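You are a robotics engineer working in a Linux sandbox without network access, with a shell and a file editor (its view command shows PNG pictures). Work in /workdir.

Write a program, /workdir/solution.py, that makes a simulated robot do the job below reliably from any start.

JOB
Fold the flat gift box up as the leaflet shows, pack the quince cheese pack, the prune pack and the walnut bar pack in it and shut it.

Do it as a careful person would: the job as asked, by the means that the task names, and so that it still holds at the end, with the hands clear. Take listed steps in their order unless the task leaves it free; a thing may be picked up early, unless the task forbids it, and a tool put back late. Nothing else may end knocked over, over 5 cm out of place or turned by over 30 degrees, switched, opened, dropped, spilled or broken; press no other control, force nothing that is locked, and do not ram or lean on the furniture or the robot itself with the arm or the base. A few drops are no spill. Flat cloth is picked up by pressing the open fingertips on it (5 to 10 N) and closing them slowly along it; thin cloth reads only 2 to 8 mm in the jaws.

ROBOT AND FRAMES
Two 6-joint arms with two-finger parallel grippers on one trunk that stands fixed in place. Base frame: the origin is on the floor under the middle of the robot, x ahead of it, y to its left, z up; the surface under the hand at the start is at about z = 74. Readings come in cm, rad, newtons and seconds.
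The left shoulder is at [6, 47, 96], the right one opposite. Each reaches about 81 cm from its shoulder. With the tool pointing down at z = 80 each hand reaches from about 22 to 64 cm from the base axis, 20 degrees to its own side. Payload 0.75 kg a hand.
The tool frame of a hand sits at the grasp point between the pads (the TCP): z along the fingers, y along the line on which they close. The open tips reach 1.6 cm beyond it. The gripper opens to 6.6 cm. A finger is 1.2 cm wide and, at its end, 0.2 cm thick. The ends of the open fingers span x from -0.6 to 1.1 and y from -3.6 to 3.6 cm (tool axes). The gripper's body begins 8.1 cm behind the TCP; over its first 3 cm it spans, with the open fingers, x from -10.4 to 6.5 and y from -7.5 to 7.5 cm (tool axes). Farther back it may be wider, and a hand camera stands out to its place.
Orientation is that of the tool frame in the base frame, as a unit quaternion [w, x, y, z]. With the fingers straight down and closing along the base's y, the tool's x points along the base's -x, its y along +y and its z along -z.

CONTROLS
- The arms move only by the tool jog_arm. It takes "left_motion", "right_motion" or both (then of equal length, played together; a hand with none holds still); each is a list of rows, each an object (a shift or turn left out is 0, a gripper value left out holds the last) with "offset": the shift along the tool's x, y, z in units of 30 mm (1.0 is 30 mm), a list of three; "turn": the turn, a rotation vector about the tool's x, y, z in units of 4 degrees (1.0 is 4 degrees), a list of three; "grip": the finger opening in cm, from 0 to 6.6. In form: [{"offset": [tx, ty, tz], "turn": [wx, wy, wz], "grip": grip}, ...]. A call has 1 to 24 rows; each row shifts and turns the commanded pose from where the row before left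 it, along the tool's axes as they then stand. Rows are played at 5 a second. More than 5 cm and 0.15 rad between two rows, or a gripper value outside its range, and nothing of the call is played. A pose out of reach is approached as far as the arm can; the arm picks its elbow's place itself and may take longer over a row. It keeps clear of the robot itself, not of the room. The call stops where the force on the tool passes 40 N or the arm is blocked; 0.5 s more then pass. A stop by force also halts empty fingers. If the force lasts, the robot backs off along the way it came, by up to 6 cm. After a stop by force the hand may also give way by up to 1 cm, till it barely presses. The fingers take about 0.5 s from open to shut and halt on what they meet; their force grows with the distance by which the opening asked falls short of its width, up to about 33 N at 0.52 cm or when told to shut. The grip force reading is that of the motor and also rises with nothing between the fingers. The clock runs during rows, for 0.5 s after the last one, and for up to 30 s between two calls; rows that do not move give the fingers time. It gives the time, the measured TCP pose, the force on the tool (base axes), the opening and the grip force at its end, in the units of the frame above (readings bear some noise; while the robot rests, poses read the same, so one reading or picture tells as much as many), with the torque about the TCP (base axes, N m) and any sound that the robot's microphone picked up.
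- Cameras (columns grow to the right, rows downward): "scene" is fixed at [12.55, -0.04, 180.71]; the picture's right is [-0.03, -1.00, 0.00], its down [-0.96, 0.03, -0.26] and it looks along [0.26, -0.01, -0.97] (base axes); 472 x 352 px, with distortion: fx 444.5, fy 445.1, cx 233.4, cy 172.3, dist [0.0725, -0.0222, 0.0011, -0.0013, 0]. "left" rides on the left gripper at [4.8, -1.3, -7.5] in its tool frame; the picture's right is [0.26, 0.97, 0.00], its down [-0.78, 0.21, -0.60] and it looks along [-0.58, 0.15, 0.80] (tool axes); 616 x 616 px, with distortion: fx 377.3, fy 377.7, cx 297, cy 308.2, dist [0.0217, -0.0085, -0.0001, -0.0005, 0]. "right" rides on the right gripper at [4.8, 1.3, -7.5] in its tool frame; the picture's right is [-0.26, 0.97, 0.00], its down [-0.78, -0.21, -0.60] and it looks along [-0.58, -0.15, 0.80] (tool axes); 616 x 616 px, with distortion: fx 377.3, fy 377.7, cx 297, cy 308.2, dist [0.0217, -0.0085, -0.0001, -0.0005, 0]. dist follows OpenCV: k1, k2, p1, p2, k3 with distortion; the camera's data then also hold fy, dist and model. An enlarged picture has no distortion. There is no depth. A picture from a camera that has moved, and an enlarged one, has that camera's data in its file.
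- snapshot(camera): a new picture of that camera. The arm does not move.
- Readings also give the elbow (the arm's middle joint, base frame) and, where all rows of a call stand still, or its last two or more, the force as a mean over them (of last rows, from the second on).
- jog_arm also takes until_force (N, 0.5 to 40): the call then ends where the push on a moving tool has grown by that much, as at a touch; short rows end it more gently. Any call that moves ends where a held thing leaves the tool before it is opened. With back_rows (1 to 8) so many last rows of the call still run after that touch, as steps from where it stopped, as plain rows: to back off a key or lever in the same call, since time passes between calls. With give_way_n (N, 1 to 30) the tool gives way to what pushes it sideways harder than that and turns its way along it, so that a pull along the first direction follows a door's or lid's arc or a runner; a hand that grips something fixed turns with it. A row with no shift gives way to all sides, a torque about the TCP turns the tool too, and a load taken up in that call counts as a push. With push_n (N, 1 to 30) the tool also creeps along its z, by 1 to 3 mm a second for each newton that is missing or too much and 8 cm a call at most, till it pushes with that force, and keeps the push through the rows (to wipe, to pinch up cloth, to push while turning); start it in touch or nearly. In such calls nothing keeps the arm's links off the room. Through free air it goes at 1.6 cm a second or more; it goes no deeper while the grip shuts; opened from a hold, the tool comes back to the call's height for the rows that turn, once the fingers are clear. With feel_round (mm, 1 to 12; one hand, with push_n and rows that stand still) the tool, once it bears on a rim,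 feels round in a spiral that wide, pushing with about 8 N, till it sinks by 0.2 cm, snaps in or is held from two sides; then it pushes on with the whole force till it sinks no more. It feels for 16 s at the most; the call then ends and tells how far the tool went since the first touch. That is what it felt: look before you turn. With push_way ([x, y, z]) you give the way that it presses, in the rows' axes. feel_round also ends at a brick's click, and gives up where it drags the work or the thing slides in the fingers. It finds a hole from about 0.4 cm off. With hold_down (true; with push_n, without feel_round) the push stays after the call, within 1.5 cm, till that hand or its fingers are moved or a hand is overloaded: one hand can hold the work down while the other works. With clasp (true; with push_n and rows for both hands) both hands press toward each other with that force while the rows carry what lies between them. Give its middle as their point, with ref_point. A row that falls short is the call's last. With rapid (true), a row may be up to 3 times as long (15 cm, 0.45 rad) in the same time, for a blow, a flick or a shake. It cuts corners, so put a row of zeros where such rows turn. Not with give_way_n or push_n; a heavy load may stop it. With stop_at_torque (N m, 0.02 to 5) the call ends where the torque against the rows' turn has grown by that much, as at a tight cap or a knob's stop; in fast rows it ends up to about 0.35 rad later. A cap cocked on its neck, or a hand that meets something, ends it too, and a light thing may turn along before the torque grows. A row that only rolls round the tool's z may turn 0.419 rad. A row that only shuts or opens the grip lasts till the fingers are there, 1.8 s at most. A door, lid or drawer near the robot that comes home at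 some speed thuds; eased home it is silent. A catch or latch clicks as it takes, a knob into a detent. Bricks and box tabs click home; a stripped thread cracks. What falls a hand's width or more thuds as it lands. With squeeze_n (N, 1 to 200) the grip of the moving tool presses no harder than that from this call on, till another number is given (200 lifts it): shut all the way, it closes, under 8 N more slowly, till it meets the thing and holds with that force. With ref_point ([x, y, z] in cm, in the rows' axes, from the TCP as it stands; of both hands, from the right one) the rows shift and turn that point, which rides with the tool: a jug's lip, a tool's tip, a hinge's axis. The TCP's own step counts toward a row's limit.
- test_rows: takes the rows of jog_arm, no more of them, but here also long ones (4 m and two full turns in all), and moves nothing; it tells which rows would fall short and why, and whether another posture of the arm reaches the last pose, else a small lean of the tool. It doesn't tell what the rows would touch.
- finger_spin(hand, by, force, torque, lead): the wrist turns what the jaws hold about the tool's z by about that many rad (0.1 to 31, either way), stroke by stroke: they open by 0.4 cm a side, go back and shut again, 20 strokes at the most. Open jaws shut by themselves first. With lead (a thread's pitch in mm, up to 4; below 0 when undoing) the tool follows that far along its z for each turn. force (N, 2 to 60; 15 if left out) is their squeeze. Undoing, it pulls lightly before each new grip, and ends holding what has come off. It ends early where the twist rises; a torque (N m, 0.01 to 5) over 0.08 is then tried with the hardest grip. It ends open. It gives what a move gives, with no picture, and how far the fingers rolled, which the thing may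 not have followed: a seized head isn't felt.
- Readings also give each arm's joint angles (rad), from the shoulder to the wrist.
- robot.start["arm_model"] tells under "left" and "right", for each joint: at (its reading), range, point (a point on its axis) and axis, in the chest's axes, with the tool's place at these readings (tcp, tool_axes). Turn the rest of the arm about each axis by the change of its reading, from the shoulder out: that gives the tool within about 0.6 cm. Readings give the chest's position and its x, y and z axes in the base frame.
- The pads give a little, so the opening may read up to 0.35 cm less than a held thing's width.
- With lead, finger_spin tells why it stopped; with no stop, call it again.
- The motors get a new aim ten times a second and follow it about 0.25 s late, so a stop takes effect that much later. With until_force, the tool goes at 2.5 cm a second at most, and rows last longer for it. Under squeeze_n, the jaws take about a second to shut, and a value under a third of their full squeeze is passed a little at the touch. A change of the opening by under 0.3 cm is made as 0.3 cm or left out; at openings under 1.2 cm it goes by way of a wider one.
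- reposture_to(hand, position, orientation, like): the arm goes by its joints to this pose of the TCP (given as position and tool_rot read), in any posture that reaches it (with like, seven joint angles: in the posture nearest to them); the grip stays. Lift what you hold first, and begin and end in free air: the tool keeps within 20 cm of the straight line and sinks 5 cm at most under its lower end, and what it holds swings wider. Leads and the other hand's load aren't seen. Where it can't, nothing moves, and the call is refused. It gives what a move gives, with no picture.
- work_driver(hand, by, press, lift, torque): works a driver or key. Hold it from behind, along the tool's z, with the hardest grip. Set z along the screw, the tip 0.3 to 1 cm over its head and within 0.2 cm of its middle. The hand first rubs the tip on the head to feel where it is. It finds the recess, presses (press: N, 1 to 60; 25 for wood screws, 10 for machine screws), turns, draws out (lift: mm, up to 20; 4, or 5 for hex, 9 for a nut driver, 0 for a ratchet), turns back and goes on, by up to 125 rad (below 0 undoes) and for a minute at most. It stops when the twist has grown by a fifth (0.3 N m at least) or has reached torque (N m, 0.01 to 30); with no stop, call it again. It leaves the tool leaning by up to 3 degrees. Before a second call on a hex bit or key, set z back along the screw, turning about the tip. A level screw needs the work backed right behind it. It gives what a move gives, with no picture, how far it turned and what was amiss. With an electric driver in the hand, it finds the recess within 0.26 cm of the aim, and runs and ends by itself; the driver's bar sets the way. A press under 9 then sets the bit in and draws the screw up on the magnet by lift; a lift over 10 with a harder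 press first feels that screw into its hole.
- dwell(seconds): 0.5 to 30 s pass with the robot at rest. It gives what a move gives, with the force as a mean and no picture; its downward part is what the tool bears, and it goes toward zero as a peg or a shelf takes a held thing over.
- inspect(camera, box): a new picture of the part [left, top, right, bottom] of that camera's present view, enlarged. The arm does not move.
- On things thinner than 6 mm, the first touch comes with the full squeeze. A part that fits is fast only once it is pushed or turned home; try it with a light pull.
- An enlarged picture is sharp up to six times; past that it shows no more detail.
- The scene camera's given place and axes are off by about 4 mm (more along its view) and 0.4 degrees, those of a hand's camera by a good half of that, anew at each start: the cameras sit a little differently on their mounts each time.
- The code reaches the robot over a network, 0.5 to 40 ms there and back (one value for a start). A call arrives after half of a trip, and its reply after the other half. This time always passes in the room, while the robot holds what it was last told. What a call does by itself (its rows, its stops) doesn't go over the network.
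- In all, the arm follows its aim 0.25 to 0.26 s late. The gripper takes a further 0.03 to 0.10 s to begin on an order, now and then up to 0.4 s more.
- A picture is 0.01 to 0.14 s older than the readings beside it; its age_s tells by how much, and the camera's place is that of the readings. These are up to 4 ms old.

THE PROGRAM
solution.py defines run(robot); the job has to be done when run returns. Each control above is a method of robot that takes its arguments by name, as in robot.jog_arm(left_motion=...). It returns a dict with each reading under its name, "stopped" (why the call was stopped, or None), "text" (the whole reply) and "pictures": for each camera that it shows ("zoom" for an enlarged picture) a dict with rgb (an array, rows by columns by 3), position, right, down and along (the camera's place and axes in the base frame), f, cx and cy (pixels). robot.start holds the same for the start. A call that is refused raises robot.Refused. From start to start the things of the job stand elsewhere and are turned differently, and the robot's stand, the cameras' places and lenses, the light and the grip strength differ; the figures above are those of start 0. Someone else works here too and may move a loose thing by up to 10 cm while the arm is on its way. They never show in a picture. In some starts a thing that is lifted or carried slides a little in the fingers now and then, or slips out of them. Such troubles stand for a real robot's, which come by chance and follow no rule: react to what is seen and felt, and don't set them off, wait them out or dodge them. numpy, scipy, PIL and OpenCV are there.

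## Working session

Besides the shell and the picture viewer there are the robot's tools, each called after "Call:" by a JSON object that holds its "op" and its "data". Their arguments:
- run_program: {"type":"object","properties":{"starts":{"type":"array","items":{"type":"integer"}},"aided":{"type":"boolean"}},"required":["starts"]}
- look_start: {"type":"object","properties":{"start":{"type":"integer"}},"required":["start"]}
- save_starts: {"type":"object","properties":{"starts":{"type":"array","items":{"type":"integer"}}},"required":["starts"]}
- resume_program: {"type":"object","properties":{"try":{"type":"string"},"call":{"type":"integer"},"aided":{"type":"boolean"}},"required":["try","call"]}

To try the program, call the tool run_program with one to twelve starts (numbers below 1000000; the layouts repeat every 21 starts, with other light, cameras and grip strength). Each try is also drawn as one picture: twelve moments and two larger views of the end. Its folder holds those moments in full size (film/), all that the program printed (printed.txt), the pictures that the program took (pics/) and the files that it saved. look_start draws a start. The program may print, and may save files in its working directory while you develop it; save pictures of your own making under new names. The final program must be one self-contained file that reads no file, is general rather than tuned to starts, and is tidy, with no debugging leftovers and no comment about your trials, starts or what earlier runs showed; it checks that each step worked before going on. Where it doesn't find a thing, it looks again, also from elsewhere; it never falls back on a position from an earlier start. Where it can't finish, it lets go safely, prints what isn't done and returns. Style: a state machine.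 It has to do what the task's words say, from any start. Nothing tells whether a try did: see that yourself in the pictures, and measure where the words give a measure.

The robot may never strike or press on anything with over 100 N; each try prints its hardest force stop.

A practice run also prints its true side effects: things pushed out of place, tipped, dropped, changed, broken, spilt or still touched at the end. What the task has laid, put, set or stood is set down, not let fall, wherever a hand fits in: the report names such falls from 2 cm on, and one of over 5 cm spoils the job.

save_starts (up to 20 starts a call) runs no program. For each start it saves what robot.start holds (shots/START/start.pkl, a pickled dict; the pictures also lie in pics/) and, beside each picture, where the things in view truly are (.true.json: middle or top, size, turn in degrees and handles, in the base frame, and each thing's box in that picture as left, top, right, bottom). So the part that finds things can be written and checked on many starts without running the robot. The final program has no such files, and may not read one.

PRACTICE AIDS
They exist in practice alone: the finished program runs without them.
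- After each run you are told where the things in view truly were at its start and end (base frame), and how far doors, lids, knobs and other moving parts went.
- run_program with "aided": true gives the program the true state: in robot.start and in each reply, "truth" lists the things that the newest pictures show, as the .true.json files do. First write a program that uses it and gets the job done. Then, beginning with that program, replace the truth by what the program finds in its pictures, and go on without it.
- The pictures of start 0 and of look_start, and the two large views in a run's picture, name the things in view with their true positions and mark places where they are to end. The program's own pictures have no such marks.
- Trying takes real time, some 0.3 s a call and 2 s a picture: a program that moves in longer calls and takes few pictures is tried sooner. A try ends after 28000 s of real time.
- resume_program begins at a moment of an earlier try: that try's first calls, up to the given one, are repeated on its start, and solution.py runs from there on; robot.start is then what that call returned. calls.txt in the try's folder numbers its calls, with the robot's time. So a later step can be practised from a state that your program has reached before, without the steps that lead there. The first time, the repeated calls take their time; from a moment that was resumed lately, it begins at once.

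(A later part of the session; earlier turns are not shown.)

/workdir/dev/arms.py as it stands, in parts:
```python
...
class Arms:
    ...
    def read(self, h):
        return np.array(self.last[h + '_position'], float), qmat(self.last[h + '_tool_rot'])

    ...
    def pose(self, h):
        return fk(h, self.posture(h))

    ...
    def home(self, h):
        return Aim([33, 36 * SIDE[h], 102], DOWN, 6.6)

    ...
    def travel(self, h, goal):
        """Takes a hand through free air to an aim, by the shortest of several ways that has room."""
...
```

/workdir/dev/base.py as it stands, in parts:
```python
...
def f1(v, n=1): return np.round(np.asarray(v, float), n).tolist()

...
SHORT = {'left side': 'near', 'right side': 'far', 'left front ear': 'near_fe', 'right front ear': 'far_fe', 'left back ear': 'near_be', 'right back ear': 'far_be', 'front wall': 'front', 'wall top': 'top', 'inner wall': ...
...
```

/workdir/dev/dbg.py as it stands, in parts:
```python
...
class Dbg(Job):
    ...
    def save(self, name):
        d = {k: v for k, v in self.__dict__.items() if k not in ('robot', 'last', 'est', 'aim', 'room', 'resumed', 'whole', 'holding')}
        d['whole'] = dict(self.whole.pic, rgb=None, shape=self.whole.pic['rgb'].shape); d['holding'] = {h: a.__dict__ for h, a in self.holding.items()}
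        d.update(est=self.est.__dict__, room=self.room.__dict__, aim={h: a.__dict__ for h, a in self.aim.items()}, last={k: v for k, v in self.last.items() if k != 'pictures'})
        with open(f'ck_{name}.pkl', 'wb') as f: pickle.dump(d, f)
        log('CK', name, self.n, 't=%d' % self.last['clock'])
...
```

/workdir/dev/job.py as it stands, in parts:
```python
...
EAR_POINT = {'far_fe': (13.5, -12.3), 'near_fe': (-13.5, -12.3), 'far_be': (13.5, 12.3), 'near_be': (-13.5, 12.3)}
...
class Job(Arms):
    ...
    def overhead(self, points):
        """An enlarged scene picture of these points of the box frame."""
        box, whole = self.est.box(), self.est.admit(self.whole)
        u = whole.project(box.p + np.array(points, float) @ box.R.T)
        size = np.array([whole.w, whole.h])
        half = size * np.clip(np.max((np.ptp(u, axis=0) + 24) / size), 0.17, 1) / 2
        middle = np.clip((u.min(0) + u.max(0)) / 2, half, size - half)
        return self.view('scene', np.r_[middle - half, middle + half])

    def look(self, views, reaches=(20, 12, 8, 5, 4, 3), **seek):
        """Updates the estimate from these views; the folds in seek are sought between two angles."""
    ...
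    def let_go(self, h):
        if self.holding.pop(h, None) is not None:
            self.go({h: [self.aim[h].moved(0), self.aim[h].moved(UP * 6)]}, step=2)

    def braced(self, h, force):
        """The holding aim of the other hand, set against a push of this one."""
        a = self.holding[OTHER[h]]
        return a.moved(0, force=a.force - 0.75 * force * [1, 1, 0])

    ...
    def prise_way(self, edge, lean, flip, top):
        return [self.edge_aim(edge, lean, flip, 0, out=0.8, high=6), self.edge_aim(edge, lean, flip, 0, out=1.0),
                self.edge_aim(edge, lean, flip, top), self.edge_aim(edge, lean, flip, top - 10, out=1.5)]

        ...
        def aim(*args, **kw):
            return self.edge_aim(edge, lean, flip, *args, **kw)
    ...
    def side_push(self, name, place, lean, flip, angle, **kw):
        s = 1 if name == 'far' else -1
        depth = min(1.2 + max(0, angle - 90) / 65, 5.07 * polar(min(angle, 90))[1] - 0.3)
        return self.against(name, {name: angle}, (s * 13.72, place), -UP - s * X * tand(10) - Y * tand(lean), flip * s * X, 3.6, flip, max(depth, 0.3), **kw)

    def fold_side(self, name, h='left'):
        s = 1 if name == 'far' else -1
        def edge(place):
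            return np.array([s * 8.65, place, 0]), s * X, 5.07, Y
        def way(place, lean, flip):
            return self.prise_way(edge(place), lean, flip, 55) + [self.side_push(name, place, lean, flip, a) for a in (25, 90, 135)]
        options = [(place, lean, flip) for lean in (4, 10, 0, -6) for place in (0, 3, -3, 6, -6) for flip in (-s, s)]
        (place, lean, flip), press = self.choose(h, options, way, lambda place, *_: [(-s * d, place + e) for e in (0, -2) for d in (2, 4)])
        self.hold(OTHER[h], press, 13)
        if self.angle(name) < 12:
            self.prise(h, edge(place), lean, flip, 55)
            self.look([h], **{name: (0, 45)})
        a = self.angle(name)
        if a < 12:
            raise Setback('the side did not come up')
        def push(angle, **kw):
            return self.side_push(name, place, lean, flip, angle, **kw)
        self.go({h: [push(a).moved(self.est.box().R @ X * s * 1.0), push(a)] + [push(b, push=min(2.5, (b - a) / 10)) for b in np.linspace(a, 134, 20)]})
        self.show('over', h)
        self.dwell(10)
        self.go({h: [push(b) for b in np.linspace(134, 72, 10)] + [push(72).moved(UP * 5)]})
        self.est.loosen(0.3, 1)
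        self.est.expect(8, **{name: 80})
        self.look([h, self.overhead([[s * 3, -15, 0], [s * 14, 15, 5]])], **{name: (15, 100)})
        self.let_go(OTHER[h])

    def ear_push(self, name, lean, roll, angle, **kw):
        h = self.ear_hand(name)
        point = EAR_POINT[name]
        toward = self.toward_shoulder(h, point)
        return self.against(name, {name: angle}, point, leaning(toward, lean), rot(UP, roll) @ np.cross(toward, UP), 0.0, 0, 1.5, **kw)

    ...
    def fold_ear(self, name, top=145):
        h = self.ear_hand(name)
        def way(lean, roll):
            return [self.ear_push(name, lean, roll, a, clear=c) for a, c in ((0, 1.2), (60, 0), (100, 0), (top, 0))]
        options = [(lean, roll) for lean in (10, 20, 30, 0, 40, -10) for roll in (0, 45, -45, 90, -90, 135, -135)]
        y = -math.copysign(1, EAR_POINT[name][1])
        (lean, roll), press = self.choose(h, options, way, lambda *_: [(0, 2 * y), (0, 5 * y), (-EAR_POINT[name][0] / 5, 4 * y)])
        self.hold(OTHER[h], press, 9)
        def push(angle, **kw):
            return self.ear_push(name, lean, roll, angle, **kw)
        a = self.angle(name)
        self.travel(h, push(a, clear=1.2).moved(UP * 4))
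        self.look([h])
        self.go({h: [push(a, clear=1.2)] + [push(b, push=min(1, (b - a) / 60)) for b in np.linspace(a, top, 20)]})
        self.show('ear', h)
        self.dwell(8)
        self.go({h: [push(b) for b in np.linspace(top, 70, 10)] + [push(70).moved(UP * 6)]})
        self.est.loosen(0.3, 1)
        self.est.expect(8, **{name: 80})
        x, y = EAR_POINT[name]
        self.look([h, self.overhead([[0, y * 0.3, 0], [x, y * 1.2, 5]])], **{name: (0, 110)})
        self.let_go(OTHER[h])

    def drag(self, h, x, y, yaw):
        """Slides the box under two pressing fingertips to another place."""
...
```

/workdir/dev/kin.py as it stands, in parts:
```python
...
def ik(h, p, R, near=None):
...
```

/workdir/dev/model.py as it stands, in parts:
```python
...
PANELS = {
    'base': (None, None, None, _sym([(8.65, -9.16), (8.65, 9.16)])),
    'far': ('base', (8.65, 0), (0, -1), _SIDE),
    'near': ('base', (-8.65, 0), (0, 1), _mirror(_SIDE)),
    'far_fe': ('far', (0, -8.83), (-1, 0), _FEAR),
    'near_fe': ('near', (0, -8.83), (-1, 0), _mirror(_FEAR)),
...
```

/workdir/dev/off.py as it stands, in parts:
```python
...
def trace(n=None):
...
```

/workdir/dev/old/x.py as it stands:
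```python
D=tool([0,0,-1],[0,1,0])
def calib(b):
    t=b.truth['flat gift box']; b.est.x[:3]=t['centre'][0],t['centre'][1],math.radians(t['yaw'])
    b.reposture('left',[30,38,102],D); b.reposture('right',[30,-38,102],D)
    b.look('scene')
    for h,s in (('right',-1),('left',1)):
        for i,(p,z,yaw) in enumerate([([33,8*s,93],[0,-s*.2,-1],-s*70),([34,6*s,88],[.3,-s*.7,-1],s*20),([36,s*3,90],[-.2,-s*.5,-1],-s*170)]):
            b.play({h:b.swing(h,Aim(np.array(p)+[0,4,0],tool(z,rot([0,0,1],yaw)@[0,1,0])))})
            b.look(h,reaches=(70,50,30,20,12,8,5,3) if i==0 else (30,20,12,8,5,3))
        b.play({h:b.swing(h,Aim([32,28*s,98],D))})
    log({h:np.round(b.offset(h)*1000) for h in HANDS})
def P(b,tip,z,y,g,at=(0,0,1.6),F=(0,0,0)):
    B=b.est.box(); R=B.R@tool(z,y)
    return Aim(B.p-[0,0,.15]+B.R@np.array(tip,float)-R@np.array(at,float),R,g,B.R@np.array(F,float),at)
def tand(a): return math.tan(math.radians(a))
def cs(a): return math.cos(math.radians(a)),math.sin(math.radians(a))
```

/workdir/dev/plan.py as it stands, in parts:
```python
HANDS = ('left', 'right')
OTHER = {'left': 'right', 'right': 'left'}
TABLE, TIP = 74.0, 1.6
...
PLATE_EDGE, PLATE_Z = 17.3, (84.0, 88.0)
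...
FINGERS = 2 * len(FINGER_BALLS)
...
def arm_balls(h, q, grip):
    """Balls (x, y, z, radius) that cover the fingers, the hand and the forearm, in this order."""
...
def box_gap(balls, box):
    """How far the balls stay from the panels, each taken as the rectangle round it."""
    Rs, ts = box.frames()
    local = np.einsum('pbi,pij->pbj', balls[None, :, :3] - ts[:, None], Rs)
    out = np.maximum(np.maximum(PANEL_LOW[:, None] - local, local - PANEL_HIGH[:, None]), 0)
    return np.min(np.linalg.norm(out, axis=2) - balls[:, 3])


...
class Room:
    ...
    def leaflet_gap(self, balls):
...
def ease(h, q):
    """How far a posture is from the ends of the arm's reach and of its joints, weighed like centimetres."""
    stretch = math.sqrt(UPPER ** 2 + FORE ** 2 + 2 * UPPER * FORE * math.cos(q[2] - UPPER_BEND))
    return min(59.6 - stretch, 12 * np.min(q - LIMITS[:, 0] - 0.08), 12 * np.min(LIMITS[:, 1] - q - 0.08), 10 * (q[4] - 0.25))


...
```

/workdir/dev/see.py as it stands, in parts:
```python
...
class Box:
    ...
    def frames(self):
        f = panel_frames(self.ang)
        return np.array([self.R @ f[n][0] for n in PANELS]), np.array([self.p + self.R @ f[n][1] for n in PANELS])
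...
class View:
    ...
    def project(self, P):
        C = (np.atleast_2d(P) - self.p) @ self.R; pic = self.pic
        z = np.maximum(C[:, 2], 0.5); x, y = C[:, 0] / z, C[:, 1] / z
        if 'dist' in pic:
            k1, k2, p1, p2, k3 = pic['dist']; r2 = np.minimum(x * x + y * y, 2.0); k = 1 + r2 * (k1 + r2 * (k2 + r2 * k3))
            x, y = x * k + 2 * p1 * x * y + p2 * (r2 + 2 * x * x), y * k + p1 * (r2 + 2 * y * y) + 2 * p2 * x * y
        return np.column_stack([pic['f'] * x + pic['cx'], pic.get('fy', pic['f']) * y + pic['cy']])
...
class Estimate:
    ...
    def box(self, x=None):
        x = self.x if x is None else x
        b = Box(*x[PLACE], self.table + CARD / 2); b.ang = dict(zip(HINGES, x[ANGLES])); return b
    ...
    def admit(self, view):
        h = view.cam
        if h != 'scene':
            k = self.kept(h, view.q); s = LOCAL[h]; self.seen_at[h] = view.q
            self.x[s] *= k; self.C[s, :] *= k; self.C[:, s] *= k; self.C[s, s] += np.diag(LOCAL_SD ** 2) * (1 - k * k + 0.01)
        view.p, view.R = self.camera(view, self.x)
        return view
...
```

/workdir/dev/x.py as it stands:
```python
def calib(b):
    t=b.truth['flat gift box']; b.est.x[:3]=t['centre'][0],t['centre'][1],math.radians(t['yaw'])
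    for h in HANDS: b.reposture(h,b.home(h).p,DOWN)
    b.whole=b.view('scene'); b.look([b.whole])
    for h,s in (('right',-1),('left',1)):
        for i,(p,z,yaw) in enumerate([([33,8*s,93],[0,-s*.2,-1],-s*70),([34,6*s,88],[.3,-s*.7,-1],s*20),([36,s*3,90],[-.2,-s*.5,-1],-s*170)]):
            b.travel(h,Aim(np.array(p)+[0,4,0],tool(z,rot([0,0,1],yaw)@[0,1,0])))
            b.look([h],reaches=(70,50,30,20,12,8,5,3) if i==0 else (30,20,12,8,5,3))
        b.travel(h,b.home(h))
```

```bash
cd /workdir; ls runs | tail -5; ls start0/pics shots/5 shots/5/pics pics; cat runs/018*/log.txt; cat runs/018*/printed.txt | tail -30
```

```text
014_start5
015_start5
016_start5
017_start5
018_start5
pics:

shots/5:
pics
start.pkl

shots/5/pics:
000_left.json
000_left.png
000_left.true.json
000_right.json
000_right.png
000_right.true.json
000_scene.json
000_scene.png
000_scene.true.json

start0/pics:
000_left.json
000_left.png
000_right.json
000_right.png
000_scene.json
000_scene.png
[3] look s 0.87 350 d=[-0.8,-1.1,0.1]   box=33.8,5.1,-8
[5] look r 0.58 182 d=[-0.1,-1.1,0.1]   
[7] look r 0.73 115 d=[0.0,-1.1,0.2]   
[9] look r 0.63 94 d=[0.0,-1.0,0.0]   
[13] look l 0.77 168 d=[-0.2,-0.8,0.1]   
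[15] look l 0.73 112 d=[-0.3,-0.7,0.1]   
[18] look l 0.81 123 d=[-0.3,-0.6,0.0]   
   choose right 2.2 (0,) 
[23] dragged r:[2.4,3.9,0.5] e=[-0.6,-0.1,-0.0] F=[-8,-10,14] g=6.59  box=36.8,8.9,-3
[26] look r+s 0.71 408 d=[-0.2,-0.8,0.3]   box=36.8,9.0,-3
CK cal 26 t=59
   choose left 1.0 (3, 4, -1) [-2.0, 1.0, 0.6, 0.6, 0.4, -0.7]
[30] look l 0.64 131 d=[-0.3,-0.9,0.1]   box=36.9,9.2,-3
[32] look l 0.60 91 d=[-0.3,-0.8,0.1]   
[33] down l:[14.1,2.9,-0.2] e=[-0.3,-0.1,-0.2] F=[4,-2,9] g=6.55  
[35] in l:[13.4,3.3,-0.1] e=[-0.3,0.3,-0.2] F=[25,-10,-4] g=6.62  box=36.7,9.3,-2
[36] up l:[10.9,3.5,4.2] e=[-0.6,0.5,-0.0] F=[20,-7,6] g=6.59 far=58 box=36.5,9.4,-1
[38] look l 0.48 91 d=[-0.2,-0.8,-0.1] WRONG {far: 28/25} far=25 
[39] over l:[6.0,2.9,3.1] e=[0.0,0.0,-0.1] F=[14,-10,-3] g=3.7 far=131 
[43] look l+s 0.45 158 d=[-0.3,-0.6,-0.1]  far=78 
CK far 44 t=100
   choose left -1.6 (6, 10, 1) [4.0, 4.0, 0.4, 0.2, 0.4, -0.9]
Traceback (most recent call last):
  File "solution.py", line 940, in run
    try: _run(robot)
         ~~~~^^^^^^^
  File "solution.py", line 933, in run
    b.fold_side('near'); b.save('near')
    ~~~~~~~~~~~^^^^^^^^
  File "solution.py", line 785, in fold_side
    (place, lean, flip), press = self.choose(h, options, way, lambda place, *_: [(-s * d, place + e) for e in (0, -2) for d in (2, 4)])
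                                 ~~~~~~~~~~~^^^^^^^^^^^^^^^^^^^^^^^^^^^^^^^^^^^^^^^^^^^^^^^^^^^^^^^^^^^^^^^^^^^^^^^^^^^^^^^^^^^^^^^^^^^
  File "solution.py", line 712, in choose
    raise Setback('no room for the hands')
<run_path>.Setback: no room for the hands
```

View /workdir/start0/pics/000_scene.png

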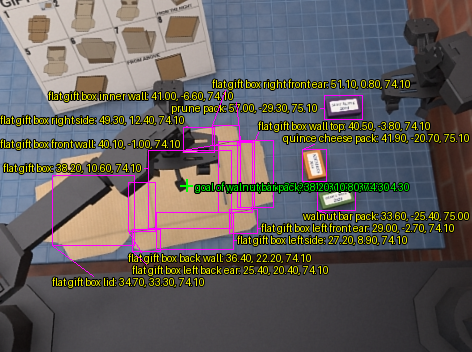

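```bash
cd /workdir/dev; cat >> off.py <<'EOF'

exec(open('/workdir/dev/dbg.py').read())
def offjob(run,name):
    global RESUME
    f=sorted(glob.glob(f'/workdir/runs/{run:03d}*/ck_{name}.pkl'))[-1]; RESUME=(name,base64.b64encode(open(f,'rb').read()))
    class R: start=pickle.loads(open(f,'rb').read())['last']
    import os; os.chdir('/tmp')
    return Dbg(R)
def why(h,aims,room,box):
    q=None
    for a in aims:
        q=ik(h,a.p,a.R,q)
        if q is None: print('  no ik'); continue
        B=arm_balls(h,q,6.6 if a.grip is None else a.grip)
        lo,hi=np.array([-99,-99,PLATE_Z[0]]),np.array([PLATE_EDGE,99,PLATE_Z[1]])
        pl=np.linalg.norm(np.maximum(np.maximum(lo-B[:,:3],B[:,:3]-hi),0),axis=1)-B[:,3]
        print('  ease %.1f plate %.1f(ball %d) leaflet %.1f box %.1f'%(ease(h,q),pl.min()+.7,pl.argmin(),room.leaflet_gap(B)-.3,box_gap(B[FINGERS:],box)+.5),f1(q,2),f1(a.p))
EOF
cat > /tmp/t.py <<'EOF'
exec(open('/workdir/dev/off.py').read())
b=offjob(18,'far'); s=-1; name='near'
edge=lambda place:(np.array([s * 8.65, place, 0]), s * X, 5.07, Y)
for place,lean,flip in [(6,10,1),(0,4,1),(0,4,-1)]:
    print(place,lean,flip)
    why('left',b.prise_way(edge(place), lean, flip, 55) + [b.side_push(name, place, lean, flip, a) for a in (25, 90, 135)],b.room,b.est.box())
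EOF
python3 /tmp/t.py
```

```text
6 10 1
  ease 3.0 plate 0.6(ball 11) leaflet 28.8 box 13.9 [1.02, 0.24, 2.17, 0.04, 0.55, 2.55] [25.0, 15.3, 82.0]
  ease 1.0 plate -0.9(ball 11) leaflet 27.1 box 7.9 [1.02, 0.41, 2.19, 0.06, 0.35, 2.53] [24.8, 15.3, 76.0]
  ease 2.7 plate 2.3(ball 11) leaflet 25.5 box 11.8 [0.95, 0.33, 2.11, 0.07, 0.52, 2.45] [27.9, 15.3, 80.1]
  ease 2.6 plate 0.7(ball 11) leaflet 27.2 box 12.5 [0.99, 0.29, 2.15, 0.05, 0.51, 2.5] [26.2, 15.3, 80.6]
  ease 0.7 plate -1.6(ball 11) leaflet 28.7 box 8.7 [1.07, 0.37, 2.21, -0.2, 0.32, 2.83] [24.7, 15.1, 76.9]
  ease 2.0 plate 2.7(ball 11) leaflet 25.7 box 11.0 [0.97, 0.33, 2.12, -0.09, 0.45, 2.61] [29.0, 15.0, 79.9]
  ease 2.1 plate 5.5(ball 11) leaflet 22.8 box 10.1 [0.91, 0.4, 2.05, -0.06, 0.46, 2.52] [31.9, 14.9, 79.0]
0 4 1
  ease 2.9 plate 0.6(ball 3) leaflet 27.7 box 14.0 [1.13, 0.41, 1.87, -0.07, 0.77, 2.73] [24.8, 9.1, 81.9]
  ease 2.6 plate -1.0(ball 11) leaflet 25.9 box 8.0 [1.14, 0.54, 1.89, -0.08, 0.61, 2.76] [24.6, 9.1, 75.9]
  ease 3.7 plate 2.2(ball 11) leaflet 24.3 box 11.9 [1.07, 0.48, 1.81, -0.06, 0.74, 2.66] [27.8, 9.1, 80.1]
  ease 3.2 plate 0.6(ball 11) leaflet 26.1 box 12.6 [1.1, 0.45, 1.85, -0.07, 0.74, 2.71] [26.1, 9.1, 80.6]
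  ease 0.6 plate -1.7(ball 11) leaflet 27.5 box 8.8 [1.18, 0.51, 1.92, -0.24, 0.59, 2.92] [24.6, 9.1, 76.9]
  ease 2.4 plate 2.5(ball 11) leaflet 24.5 box 11.1 [1.08, 0.48, 1.83, -0.19, 0.69, 2.77] [28.9, 9.0, 79.9]
  ease 3.2 plate 5.4(ball 11) leaflet 21.6 box 10.2 [1.02, 0.54, 1.76, -0.17, 0.7, 2.71] [31.8, 8.9, 79.0]
0 4 -1
  ease 5.2 plate 0.6(ball 7) leaflet 27.7 box 14.0 [1.13, 0.41, 1.87, -0.07, 0.77, -0.41] [24.8, 9.1, 81.9]
  ease 3.6 plate -1.0(ball 8) leaflet 25.9 box 8.0 [1.14, 0.54, 1.89, -0.08, 0.61, -0.39] [24.6, 9.1, 75.9]
  ease 4.9 plate 2.2(ball 8) leaflet 24.3 box 11.9 [1.07, 0.48, 1.81, -0.06, 0.74, -0.48] [27.8, 9.1, 80.1]
  ease 4.9 plate 0.6(ball 8) leaflet 26.1 box 12.6 [1.1, 0.45, 1.85, -0.07, 0.74, -0.44] [26.1, 9.1, 80.6]
  ease 3.4 plate -1.7(ball 8) leaflet 27.5 box 8.8 [1.18, 0.51, 1.92, -0.24, 0.59, -0.22] [24.6, 9.1, 76.9]
  ease 4.4 plate 2.5(ball 8) leaflet 24.5 box 11.1 [1.08, 0.48, 1.83, -0.19, 0.69, -0.37] [28.9, 9.0, 79.9]
  ease 4.5 plate 5.4(ball 8) leaflet 21.6 box 10.2 [1.02, 0.54, 1.76, -0.17, 0.7, -0.44] [31.8, 8.9, 79.0]
```

```bash
cd /workdir/dev; cat > e1.py <<'EOF'
CHEAT=True
def run(robot):
    b = Dbg(robot)
    b.drag('right',40,8,0); b.look(['right','scene'],reaches=(30,20,12,8,5,3)); b.save('d2')
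    b.fold_side('near'); b.save('near')
    for n in ('far_be','near_be','far_fe','near_fe'):
        b.fold_ear(n); b.save(n)
EOF
./mk x.py e1.py 18 far
```

```text
resume 018_start5 call 44
```

Call:
{"op": "resume_program", "data": {"try": "018_start5", "call": 44, "aided": true}}

```text
start 5: the program ran to its end; ended at 161 s after 28 calls; force stops 0; side effects: none; picture: runs/019_start5/film.png
truly, at the start (base frame, cm): flat gift box middle [33.8, 5.1, 74.1], turned -8.0 degrees; quince cheese pack middle [29.9, -26.1, 75.1], turned -164.0 degrees; flat gift box inside top [33.8, 5.3, 74.3], turned -8.0 degrees; prune pack middle [32.3, -41.4, 75.1], turned -73.0 degrees; walnut bar pack middle [42.2, -21.0, 75.0], turned 80.0 degrees; flat gift box front wall middle [32.1, -6.5, 74.1], turned to -0.0 degrees (shut 90.0, open 0.0); flat gift box wall top middle [31.7, -9.3, 74.1], turned to -0.0 degrees (shut 90.0, open 0.0); flat gift box left front ear middle [21.0, -4.9, 74.1], turned to -0.0 degrees (shut 90.0, open 0.0); flat gift box left side middle [22.6, 6.7, 74.1], turned to 0.0 degrees (shut 90.0, open 0.0); flat gift box inner wall middle [31.3, -12.1, 74.1], turned to 0.0 degrees (shut 90.0, open 0.0); flat gift box right front ear middle [43.2, -8.1, 74.1], turned to -0.0 degrees (shut 90.0, open 0.0); flat gift box right side middle [44.9, 3.6, 74.1], turned to 0.0 degrees (shut 90.0, open 0.0); flat gift box back wall middle [35.4, 16.8, 74.1], turned to -0.0 degrees (shut 90.0, open 0.0); flat gift box left back ear middle [24.3, 18.3, 74.1], turned to 0.0 degrees (shut 90.0, open 0.0); flat gift box right back ear middle [46.5, 15.1, 74.1], turned to 0.0 degrees (shut 90.0, open 0.0); flat gift box lid middle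 [37.0, 27.9, 74.1], turned to 0.0 degrees (shut 90.0, open 0.0)
truly, at the end (base frame, cm): flat gift box middle [39.1, 9.9, 74.2], turned 2.0 degrees; quince cheese pack middle [29.9, -26.1, 75.1], turned -164.0 degrees; flat gift box inside top [39.1, 10.1, 74.3], turned 2.0 degrees; prune pack middle [32.3, -41.4, 75.1], turned -73.0 degrees; walnut bar pack middle [42.2, -21.0, 75.0], turned 80.0 degrees; flat gift box front wall middle [39.6, -1.8, 74.2], turned to 0.0 degrees (shut 90.0, open 0.0); flat gift box left side middle [29.9, 9.6, 76.7], turned to 77.6 degrees (shut 90.0, open 0.0); flat gift box wall top middle [39.7, -4.7, 74.2], turned to 0.0 degrees (shut 90.0, open 0.0); flat gift box left front ear middle [30.4, -2.2, 76.6], turned to 0.1 degrees (shut 90.0, open 0.0); flat gift box right front ear middle [48.8, -1.5, 76.6], turned to 0.0 degrees (shut 90.0, open 0.0); flat gift box inner wall middle [39.8, -7.5, 74.2], turned to -0.0 degrees (shut 90.0, open 0.0); flat gift box right side middle [48.3, 10.3, 76.7], turned to 77.2 degrees (shut 90.0, open 0.0); flat gift box back wall middle [38.7, 21.6, 74.2], turned to -0.2 degrees (shut 90.0, open 0.0); flat gift box right back ear middle [47.9, 21.9, 76.7], turned to 0.1 degrees (shut 90.0, open 0.0); box leaflet middle [65.2, 1.7, 87.3], turned -102.0 degrees; flat gift box left lid wing middle [28.0, 32.8, 74.2], turned to 0.0 degrees (shut 90.0, open 0.0)
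truly, parts that move: flat gift box front wall turns from 90 (shut) to 0 (open) degrees: -0 at the start, -0 to 0.3 on the way, 0 at the end; flat gift box wall top turns from 90 (shut) to 0 (open) degrees: -0 at the start, -0 to -0 on the way, 0 at the end; flat gift box left front ear turns from 90 (shut) to 0 (open) degrees: -0 at the start, -0 to 0.1 on the way, 0.1 at the end; flat gift box left side turns from 90 (shut) to 0 (open) degrees: 0 at the start, 0 to 131.6 on the way, 77.6 at the end; flat gift box inner wall turns from 90 (shut) to 0 (open) degrees: 0 at the start, 0 to 0 on the way, -0 at the end; flat gift box right front ear turns from 90 (shut) to 0 (open) degrees: -0 at the start, -0 to -0 on the way, 0 at the end; flat gift box right side turns from 90 (shut) to 0 (open) degrees: 0 at the start, 0 to 131.5 on the way, 77.2 at the end; flat gift box back wall turns from 90 (shut) to 0 (open) degrees: -0 at the start, -0.4 to 0.1 on the way, -0.2 at the end
```

```bash
cd /workdir/dev; ./l
```

```text
   choose right 1.6 (1,) 
[47] dragged r:[2.1,-4.8,0.5] e=[-1.7,0.9,-0.1] F=[-10,-6,12] g=6.55 far=77 box=38.5,10.0,2
[50] look r+s 0.45 251 d=[-0.2,-0.7,-0.0]   box=39.0,9.8,2
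CK d2 50 t=108
   choose left 0.9 (-6, 4, -1) [2.0, -8.0, 0.6, -0.3, 0.7, -0.7]
[56] look l 0.59 76 d=[-0.2,-0.6,-0.1]   box=39.0,9.9,2
[58] look l 0.66 72 d=[-0.2,-0.6,-0.1]   
[59] down l:[-14.2,-5.7,-0.1] e=[0.2,0.3,-0.1] F=[1,-2,10] g=6.59  
[61] in l:[-13.8,-5.7,-0.1] e=[-0.1,0.3,-0.1] F=[-18,10,9] g=6.59  
[62] up l:[-11.9,-5.9,3.9] e=[-0.4,0.1,-0.3] F=[-13,2,1] g=6.59 near=52 box=39.1,9.8,2
[64] look l 0.49 63 d=[-0.3,-0.6,-0.1]  near=25 
[65] over l:[-6.1,-6.3,3.2] e=[-0.1,-0.2,0.1] F=[-9,8,6] g=3.66 near=130 
[69] look l+s 0.15 52 d=[-0.4,-0.8,-0.4] WRONG {near: 81/78} near=78 box=39.1,9.9,2
CK near 70 t=158
   choose left 1.1 (10, 0) [-2.7, -4.0, 0.4, 0.0, 0.4, -0.9]
THER[h], press, 9)
    ~~~~~~~~~^^^^^^^^^^^^^^^^^^^^
  File "solution.py", line 723, in hold
    self.go({h: [press.moved(UP * 1.0), press.moved(0, force=-3 * UP), press.moved(0, force=-force * UP)]}, step=2)
    ~~~~~~~^^^^^^^^^^^^^^^^^^^^^^^^^^^^^^^^^^^^^^^^^^^^^^^^^^^^^^^^^^^^^^^^^^^^^^^^^^^^^^^^^^^^^^^^^^^^^^^^^^^^^^^^
  File "solution.py", line 538, in go
    self.play({h: self.between(self.aim[h], way, step, turn) for h, way in ways.items()}, **options)
    ~~~~~~~~~^^^^^^^^^^^^^^^^^^^^^^^^^^^^^^^^^^^^^^^^^^^^^^^^^^^^^^^^^^^^^^^^^^^^^^^^^^^^^^^^^^^^^^^
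  File "solution.py", line 520, in play
    raise Setback(reply['stopped'] or 'a row fell short')
<run_path>.Setback: a row fell short
```

```bash
cd /workdir/dev; cat > /tmp/t.py <<'EOF'
exec(open('/workdir/dev/off.py').read())
T=trace()
for t in T[-3:]: print(t[0],t[4],t[2]['text'][:900].replace('\n',' | '),'\n')
EOF
python3 /tmp/t.py; ./v w460 64-69
```

```text
70 jog_arm clock: 158.4 | left_position: [30.66, 3.43, 84.8] | left_tool_rot: [0.081, 0.703, 0.706, 0.046] | left_force: [1.1, -0.4, -5.2] | left_wrist_torque: [-0.06, -0.08, 0.06] | left_gripper_width: 3.63 | left_grasp_force: 0.0 | left_joint angles: [1.112, 0.559, 0.0, 1.492, -0.169, 0.974, -0.368] | left_elbow: [15.31, 28.21, 118.29] | right_position: [43.06, 0.44, 82.93] | right_tool_rot: [-0.229, 0.732, -0.541, -0.345] | right_force: [11.5, 10.1, -6.5] | right_wrist_torque: [0.08, -0.11, -0.03] | right_gripper_width: 5.0 | right_grasp_force: 0.0 | right_joint angles: [0.668, 0.899, 0.0, 1.155, 0.99, 1.03, -1.719] | right_elbow: [27.39, -30.21, 109.99] | right joints allow a turn about the tool's z of: [4.712, -1.222] | chest position: [0.02, 0.0, 96.0] | chest axes: [[1.0, 0.0, 0.0], [0.0, 1.0, 0.0], [0.0, 0.0, 1.0]] 

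71 jog_arm clock: 160.3 | left_position: [31.28, 4.09, 84.83] | left_tool_rot: [0.075, 0.695, 0.713, 0.05] | left_force: [1.4, 1.9, -1.1] | left_wrist_torque: [-0.55, -0.37, 0.24] | left_gripper_width: 3.66 | left_grasp_force: 1.3 | left_joint angles: [1.096, 0.559, 0.0, 1.492, -0.171, 0.99, -0.365] | left_elbow: [15.62, 28.4, 118.31] | right_position: [39.77, 2.33, 82.02] | right_tool_rot: [0.153, -0.631, 0.74, 0.178] | right_force: [15.4, 1.2, -3.9] | right_wrist_torque: [0.65, 0.63, 0.67] | right_gripper_width: 5.0 | right_grasp_force: 0.1 | right_joint angles: [0.873, 0.789, 0.0, 1.234, 0.424, 0.789, -0.789] | right_elbow: [22.4, -27.5, 112.91] | right joints allow a turn about the tool's z of: [3.84, -0.524] | chest position: [0.02, 0.0, 96.0] | chest axes: [[1.0, 0.0, 0.0], [0.0, 1.0, 0.0], [0.0, 0.0, 1.0]] 

72 jog_arm clock: 161.0 | left_position: [31.24, 4.14, 84.8] | left_tool_rot: [0.073, 0.695, 0.713, 0.051] | left_force: [0.8, 1.7, -1.9] | left_wrist_torque: [-0.2, -0.47, 0.24] | left_gripper_width: 3.66 | left_grasp_force: 1.3 | left_joint angles: [1.096, 0.557, 0.0, 1.494, -0.171, 0.991, -0.365] | left_elbow: [15.62, 28.4, 118.31] | right_position: [39.82, 2.44, 82.0] | right_tool_rot: [0.158, -0.629, 0.74, 0.177] | right_force: [14.8, 1.6, -2.9] | right_wrist_torque: [0.05, 0.8, 0.76] | right_gripper_width: 5.0 | right_grasp_force: 1.0 | right_joint angles: [0.874, 0.789, 0.0, 1.237, 0.421, 0.777, -0.785] | right_elbow: [22.3, -27.41, 112.91] | right hand out of reach, approached as far as the arm can: row 1 (row 1: the arm would meet the other arm; short by 2.5 cm and 0.017 rad) | right joints allow a turn about the tool's z of: [3.84, -2.269] | chest position: [0.02, 0.0, 96.0] | chest axes: [[1.0, 0.0, 0.0], [0.0, 1.0, 0.0], [0.0 

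/workdir/runs/019_start5 [64, 68, 69]
```

View /tmp/a.png

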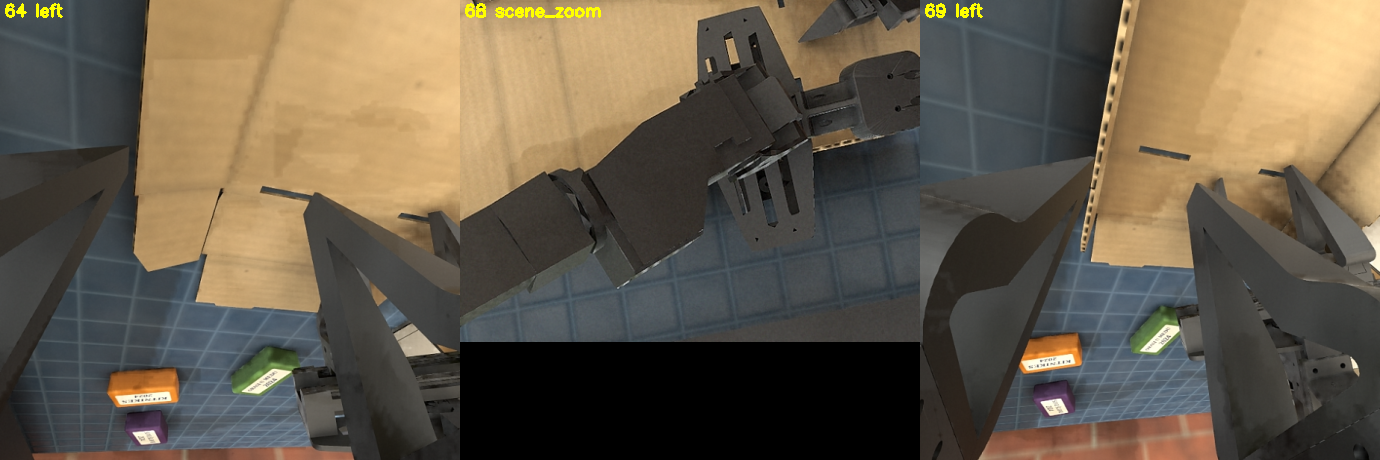

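```bash
cd /workdir/dev; python3 - <<'EOF'
s=open('job.py').read()
s=s.replace('''    def braced(self''','''    def withdraw(self):
        """Takes both hands out of the scene camera's view, the working one first."""
        for h in sorted(HANDS, key=lambda h: h in self.holding):
            self.let_go(h)
            if np.linalg.norm(self.aim[h].p - self.home(h).p) > 1:
                self.travel(h, self.home(h))

    def survey(self, **seek):
        self.withdraw()
        Rs, ts = self.est.box().frames()
        corners = [t + R @ [*c, 0] for R, t, panel in zip(Rs, ts, PANELS.values()) for c in panel[3]]
        return self.look([self.overhead(corners)], **seek)

    def braced(self''')
s=s.replace('''        """An enlarged scene picture of these points of the box frame."""
        box, whole = self.est.box(), self.est.admit(self.whole)
        u = whole.project(box.p + np.array(points, float) @ box.R.T)
''','''        """An enlarged scene picture of these points."""
        whole = self.est.admit(self.whole)
        u = whole.project(np.array(points, float))
''')
s=s.replace('''        self.look([h, self.overhead([[s * 3, -15, 0], [s * 14, 15, 5]])], **{name: (15, 100)})
        self.let_go(OTHER[h])
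''','''        self.survey(**{name: (15, 100)})
''')
s=s.replace('''        x, y = EAR_POINT[name]
        self.look([h, self.overhead([[0, y * 0.3, 0], [x, y * 1.2, 5]])], **{name: (0, 110)})
        self.let_go(OTHER[h])
''','''        self.survey(**{name: (0, 110)})
''')
open('job.py','w').write(s)
EOF
cat > e1.py <<'EOF'
CHEAT=True
def run(robot):
    b = Dbg(robot)
    b.survey(); b.save('near')
    for n in ('far_be','near_be','far_fe','near_fe'):
        b.fold_ear(n); b.save(n)
EOF
./mk x.py e1.py 19 near
```

```text
resume 019_start5 call 70
```

Call:
{"op": "resume_program", "data": {"try": "019_start5", "call": 70, "aided": true}}

```text
start 5: the program ran to its end; ended at 313 s after 49 calls; force stops 0; side effects: none; picture: runs/020_start5/film.png
truly, at the start (base frame, cm): flat gift box middle [33.8, 5.1, 74.1], turned -8.0 degrees; quince cheese pack middle [29.9, -26.1, 75.1], turned -164.0 degrees; flat gift box inside top [33.8, 5.3, 74.3], turned -8.0 degrees; prune pack middle [32.3, -41.4, 75.1], turned -73.0 degrees; walnut bar pack middle [42.2, -21.0, 75.0], turned 80.0 degrees; flat gift box front wall middle [32.1, -6.5, 74.1], turned to -0.0 degrees (shut 90.0, open 0.0); flat gift box wall top middle [31.7, -9.3, 74.1], turned to -0.0 degrees (shut 90.0, open 0.0); flat gift box left front ear middle [21.0, -4.9, 74.1], turned to -0.0 degrees (shut 90.0, open 0.0); flat gift box left side middle [22.6, 6.7, 74.1], turned to 0.0 degrees (shut 90.0, open 0.0); flat gift box inner wall middle [31.3, -12.1, 74.1], turned to 0.0 degrees (shut 90.0, open 0.0); flat gift box right front ear middle [43.2, -8.1, 74.1], turned to -0.0 degrees (shut 90.0, open 0.0); flat gift box right side middle [44.9, 3.6, 74.1],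 turned to 0.0 degrees (shut 90.0, open 0.0); flat gift box back wall middle [35.4, 16.8, 74.1], turned to -0.0 degrees (shut 90.0, open 0.0); flat gift box left back ear middle [24.3, 18.3, 74.1], turned to 0.0 degrees (shut 90.0, open 0.0); flat gift box right back ear middle [46.5, 15.1, 74.1], turned to 0.0 degrees (shut 90.0, open 0.0); flat gift box lid middle [37.0, 27.9, 74.1], turned to 0.0 degrees (shut 90.0, open 0.0)
truly, at the end (base frame, cm): flat gift box middle [38.9, 10.2, 74.1], turned 2.0 degrees; quince cheese pack middle [29.9, -26.1, 75.1], turned -164.0 degrees; flat gift box inside top [38.9, 10.3, 74.3], turned 2.0 degrees; prune pack middle [32.3, -41.4, 75.1], turned -73.0 degrees; walnut bar pack middle [42.2, -21.0, 75.0], turned 80.0 degrees; flat gift box lid middle [38.0, 33.1, 74.2], turned to -0.0 degrees (shut 90.0, open 0.0); flat gift box left lid wing middle [27.8, 33.0, 74.2], turned to 0.0 degrees (shut 90.0, open 0.0); flat gift box lid flap middle [37.5, 43.8, 74.1], turned to 0.0 degrees (shut 90.0, open 0.0); flat gift box left back ear middle [32.0, 18.9, 77.4], turned to 85.8 degrees (shut 90.0, open 0.0); flat gift box right lid wing middle [48.1, 33.8, 74.2], turned to 0.0 degrees (shut 90.0, open 0.0); flat gift box back wall middle [38.4, 21.9, 74.2], turned to 0.0 degrees (shut 90.0, open 0.0); flat gift box right back ear middle [45.2, 20.5, 77.2], turned to 64.3 degrees (shut 90.0, open 0.0); flat gift box left side middle [29.6, 9.8, 76.6], turned to 74.5 degrees (shut 90.0, open 0.0); flat gift box right side middle [48.1, 10.5, 76.7], turned to 77.8 degrees (shut 90.0, open 0.0); flat gift box inner wall middle [39.7, -7.3, 74.2], turned to -0.0 degrees (shut 90.0, open 0.0); flat gift box wall top middle [39.5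, -4.4, 74.2], turned to 0.0 degrees (shut 90.0, open 0.0)
truly, parts that move: flat gift box front wall turns from 90 (shut) to 0 (open) degrees: -0 at the start, -0 to 0.3 on the way, 0 at the end; flat gift box wall top turns from 90 (shut) to 0 (open) degrees: -0 at the start, -0 to -0 on the way, 0 at the end; flat gift box left front ear turns from 90 (shut) to 0 (open) degrees: -0 at the start, -0 to 150.3 on the way, 88.4 at the end; flat gift box left side turns from 90 (shut) to 0 (open) degrees: 0 at the start, 0 to 131.6 on the way, 74.5 at the end; flat gift box inner wall turns from 90 (shut) to 0 (open) degrees: 0 at the start, 0 to 0 on the way, -0 at the end; flat gift box right front ear turns from 90 (shut) to 0 (open) degrees: -0 at the start, -0 to 0.1 on the way, 0.1 at the end; flat gift box right side turns from 90 (shut) to 0 (open) degrees: 0 at the start, 0 to 77.9 on the way, 77.8 at the end; flat gift box back wall turns from 90 (shut) to 0 (open) degrees: -0 at the start, -0.4 to 0.2 on the way, 0 at the end
```

```bash
cd /workdir/dev; ./l
```

```text
[73] look s 0.71 311 d=[-0.4,-0.6,-0.2]   
CK near 73 t=166
   choose left 1.1 (10, 0) [-2.7, -4.0, 0.4, 0.0, 0.4, -0.9]
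[77] look l 0.08 5 d=[-0.3,-0.6,-0.3]   
[78] ear l:[7.2,6.7,4.1] e=[0.2,0.1,0.1] F=[-8,8,2] g=0.0 far_be=138 far=75 
[84] look s 0.60 268 d=[-0.3,-0.7,-0.2] WRONG {far: 78/68} far_be=78 far=68 box=39.2,10.1,2
CK far_be 84 t=201
   choose left 0.9 (10, 0) [0.0, -5.0, 0.4, 0.2, 0.3, -0.9]
[88] look l 0.02 7 d=[-0.3,-0.7,-0.3]   
[89] ear l:[-7.0,6.5,3.9] e=[-0.1,0.2,-0.1] F=[-4,8,3] g=0.0 near_be=148 
[95] look s 0.68 312 d=[-0.4,-0.7,-0.2] WRONG {near: 78/73} near_be=86 near=73 box=39.3,10.2,2
CK near_be 95 t=234
   choose right 0.9 (20, 135) [-0.0, 5.0, 0.4, 0.4, -0.1, -0.9]
[100] look r 0.10 29 d=[0.1,-0.6,-0.1] WRONG {near: 73/78} near=78 box=38.9,10.2,2
[101] ear r:[7.9,-6.5,4.6] e=[0.2,-0.0,0.2] F=[-12,-15,2] g=0.0 far=78 
[108] look s 0.63 263 d=[-0.2,-0.6,0.2] WRONG {far: 69/78, far_fe: 9/0}  
CK far_fe 108 t=279
   choose right 1.6 (10, 0) [2.7, 4.0, 0.4, 0.1, -0.4, -0.9]
[112] look r 0.10 39 d=[-0.2,-0.6,0.2] WRONG {far_be: 78/64} far_be=64 
[113] ear r:[-7.2,-6.3,4.0] e=[-0.2,0.0,0.0] F=[-5,-13,3] g=0.0 near_fe=150 near=81 
[119] look s 0.76 327 d=[-0.2,-0.6,0.2] WRONG {near_fe: 97/88} near_fe?=88 near=74 
CK near_fe 119 t=312
```

```bash
cd /workdir/dev; cat > tt <<'EOF'
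#!/usr/bin/env python3
import sys
exec(open('/workdir/dev/off.py').read())
a=sys.argv[1:]; run=int(a[0][1:]) if a and a[0][0]=='r' else None
rng=[x for x in a if x[0]!='r']; lo,hi=map(int,rng[0].split('-')) if rng else (0,9999)
old={}
for t in trace(run):
    r=t[2]; T={SHORT[x['name'].replace('flat gift box ','')]:round(x['now']) for x in r.get('truth') or [] if 'now' in x}
    ch={k:v for k,v in T.items() if old.get(k,0)!=v}; old.update(T)
    if lo<=t[0]<=hi: print(t[0],t[4][:4],round(r['clock']),' '.join(f'{k}={v}' for k,v in ch.items()),end=' | ')
EOF
chmod +x tt; ./tt; ./v w460 77 84 100 108 112 119
```

```text
70 star 158 near=78 far=77 | 71 jog_ 162  | 72 jog_ 167  | 73 insp 167  | 74 jog_ 171  | 75 jog_ 172  | 76 jog_ 176  | 77 snap 176  | 78 jog_ 181 far_be=138 far=75 | 79 dwel 190 far_be=136 far=70 | 80 jog_ 193 far_be=79 far=68 | 81 jog_ 196 far_be=78 | 82 jog_ 197  | 83 jog_ 201  | 84 insp 201  | 85 jog_ 206  | 86 jog_ 208  | 87 jog_ 210  | 88 snap 210  | 89 jog_ 215 near_be=148 | 90 dwel 224 near_be=147 near=76 | 91 jog_ 227 near_be=86 near=73 | 92 jog_ 229  | 93 jog_ 230  | 94 jog_ 234  | 95 insp 234  | 96 jog_ 238  | 97 jog_ 239 near=77 | 98 jog_ 244 near=78 | 99 jog_ 249  | 100 snap 249  | 101 jog_ 254 far=78 | 102 dwel 263  | 103 jog_ 266  | 104 jog_ 271  | 105 jog_ 275  | 106 jog_ 276  | 107 jog_ 279  | 108 insp 279  | 109 jog_ 283  | 110 jog_ 284 far_be=64 | 111 jog_ 288  | 112 snap 288  | 113 jog_ 293 near_fe=150 near=81 | 114 dwel 301 near=79 | 115 jog_ 305 near_fe=88 near=74 | 116 jog_ 308  | 117 jog_ 310  | 118 jog_ 313  | 119 insp 313  | /workdir/runs/020_start5 [77, 84, 100, 108, 112, 119]
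```

View /tmp/a.png

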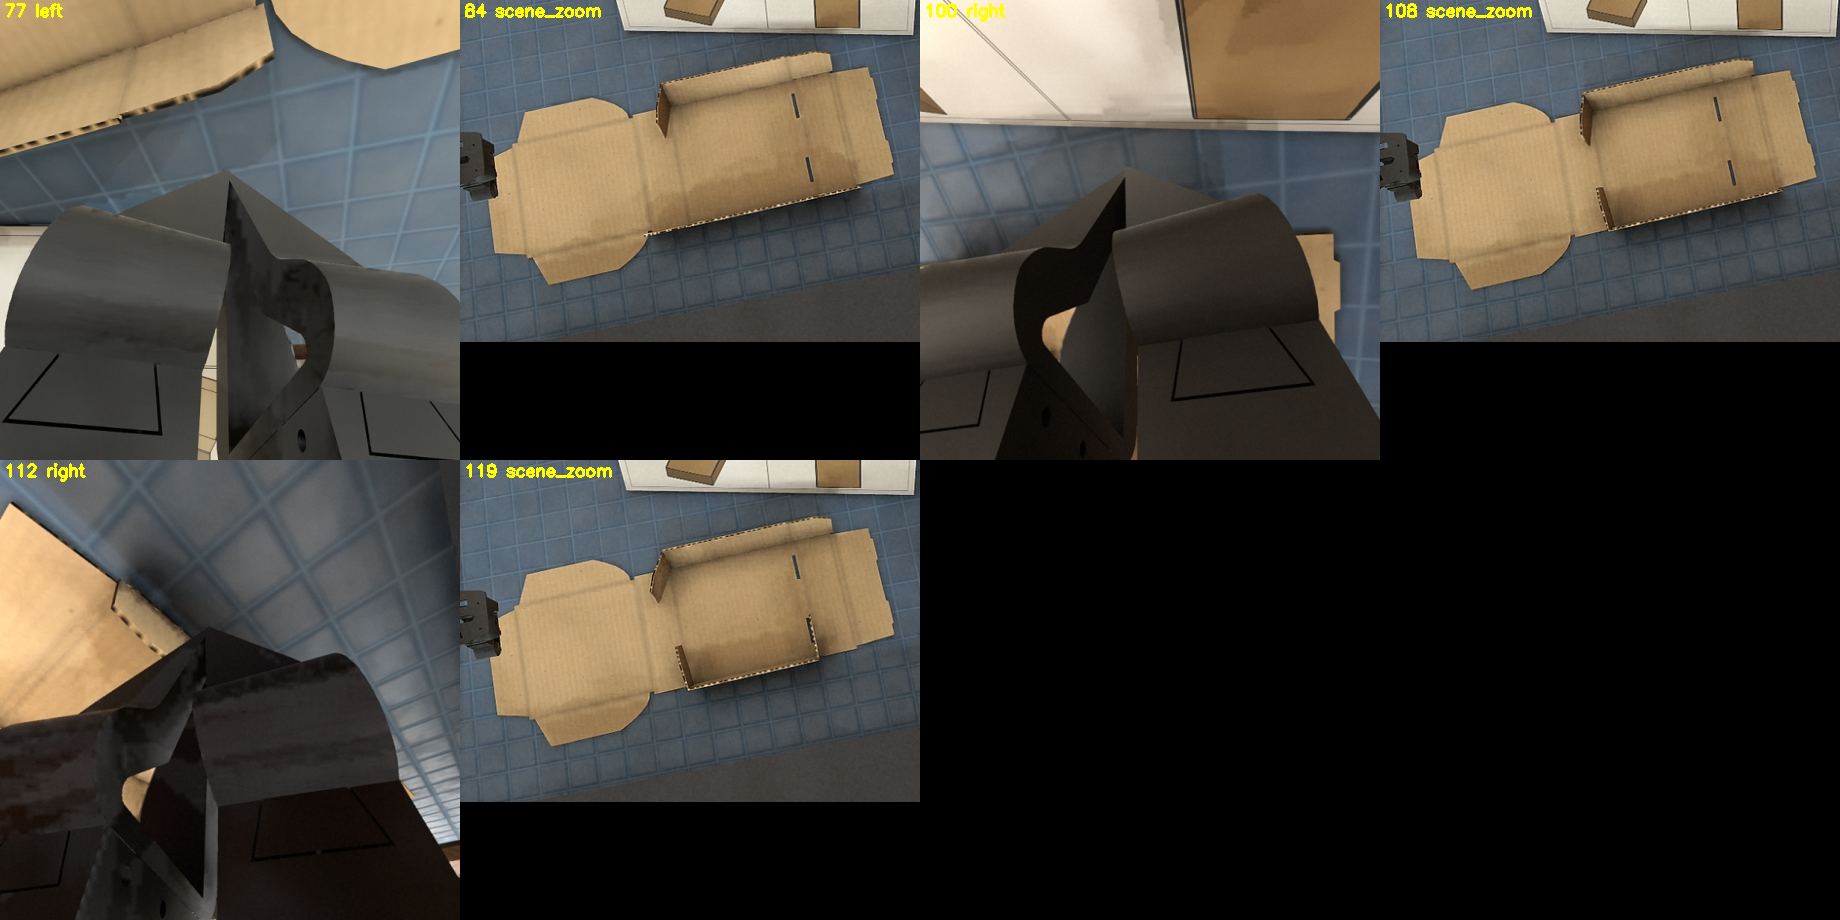

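```bash
cd /workdir/dev; cat > /tmp/t.py <<'EOF'
exec(open('/workdir/dev/off.py').read())
T={t[0]:t for t in trace()}
b=offjob(20,'near_be'); b.est.x=T[100][5]; B=b.est.box(); print(f1(b.est.x[:17]))
for a,c in ((0,1.2),(0,0),(20,0),(45,0),(90,0),(145,0)):
    A=b.ear_push('far_fe',20,135,a,clear=c); print(a,f1((A.p+A.R@A.at-B.p)@B.R),f1(A.R[:,2]@B.R,2))
for n in (99,101):
    b.last=T[n][2]; p,R=b.pose('right'); print(n,f1((p+R[:,2]*TIP-B.p)@B.R),b.last['right_force'])
EOF
python3 /tmp/t.py
```

```text
[38.9, 9.5, 0.0, 69.0, 73.4, 0.0, -0.0, 78.3, 86.9, 0.0, -0.0, -0.0, 0.1, 0.0, 0.0, 0.0, -0.0]
0 [13.5, -12.0, 2.1] [0.25, 0.23, -0.94]
0 [12.4, -12.0, 2.5] [0.25, 0.23, -0.94]
20 [11.3, -12.4, 2.9] [0.25, 0.23, -0.94]
45 [9.7, -12.2, 3.5] [0.25, 0.23, -0.94]
90 [7.5, -9.5, 4.4] [0.25, 0.23, -0.94]
145 [7.7, -6.5, 4.3] [0.25, 0.23, -0.94]
99 [13.7, -11.9, 6.3] [-3.3, -3.4, 2.2]
101 [8.0, -6.4, 4.5] [-11.9, -14.7, 2.5]
```

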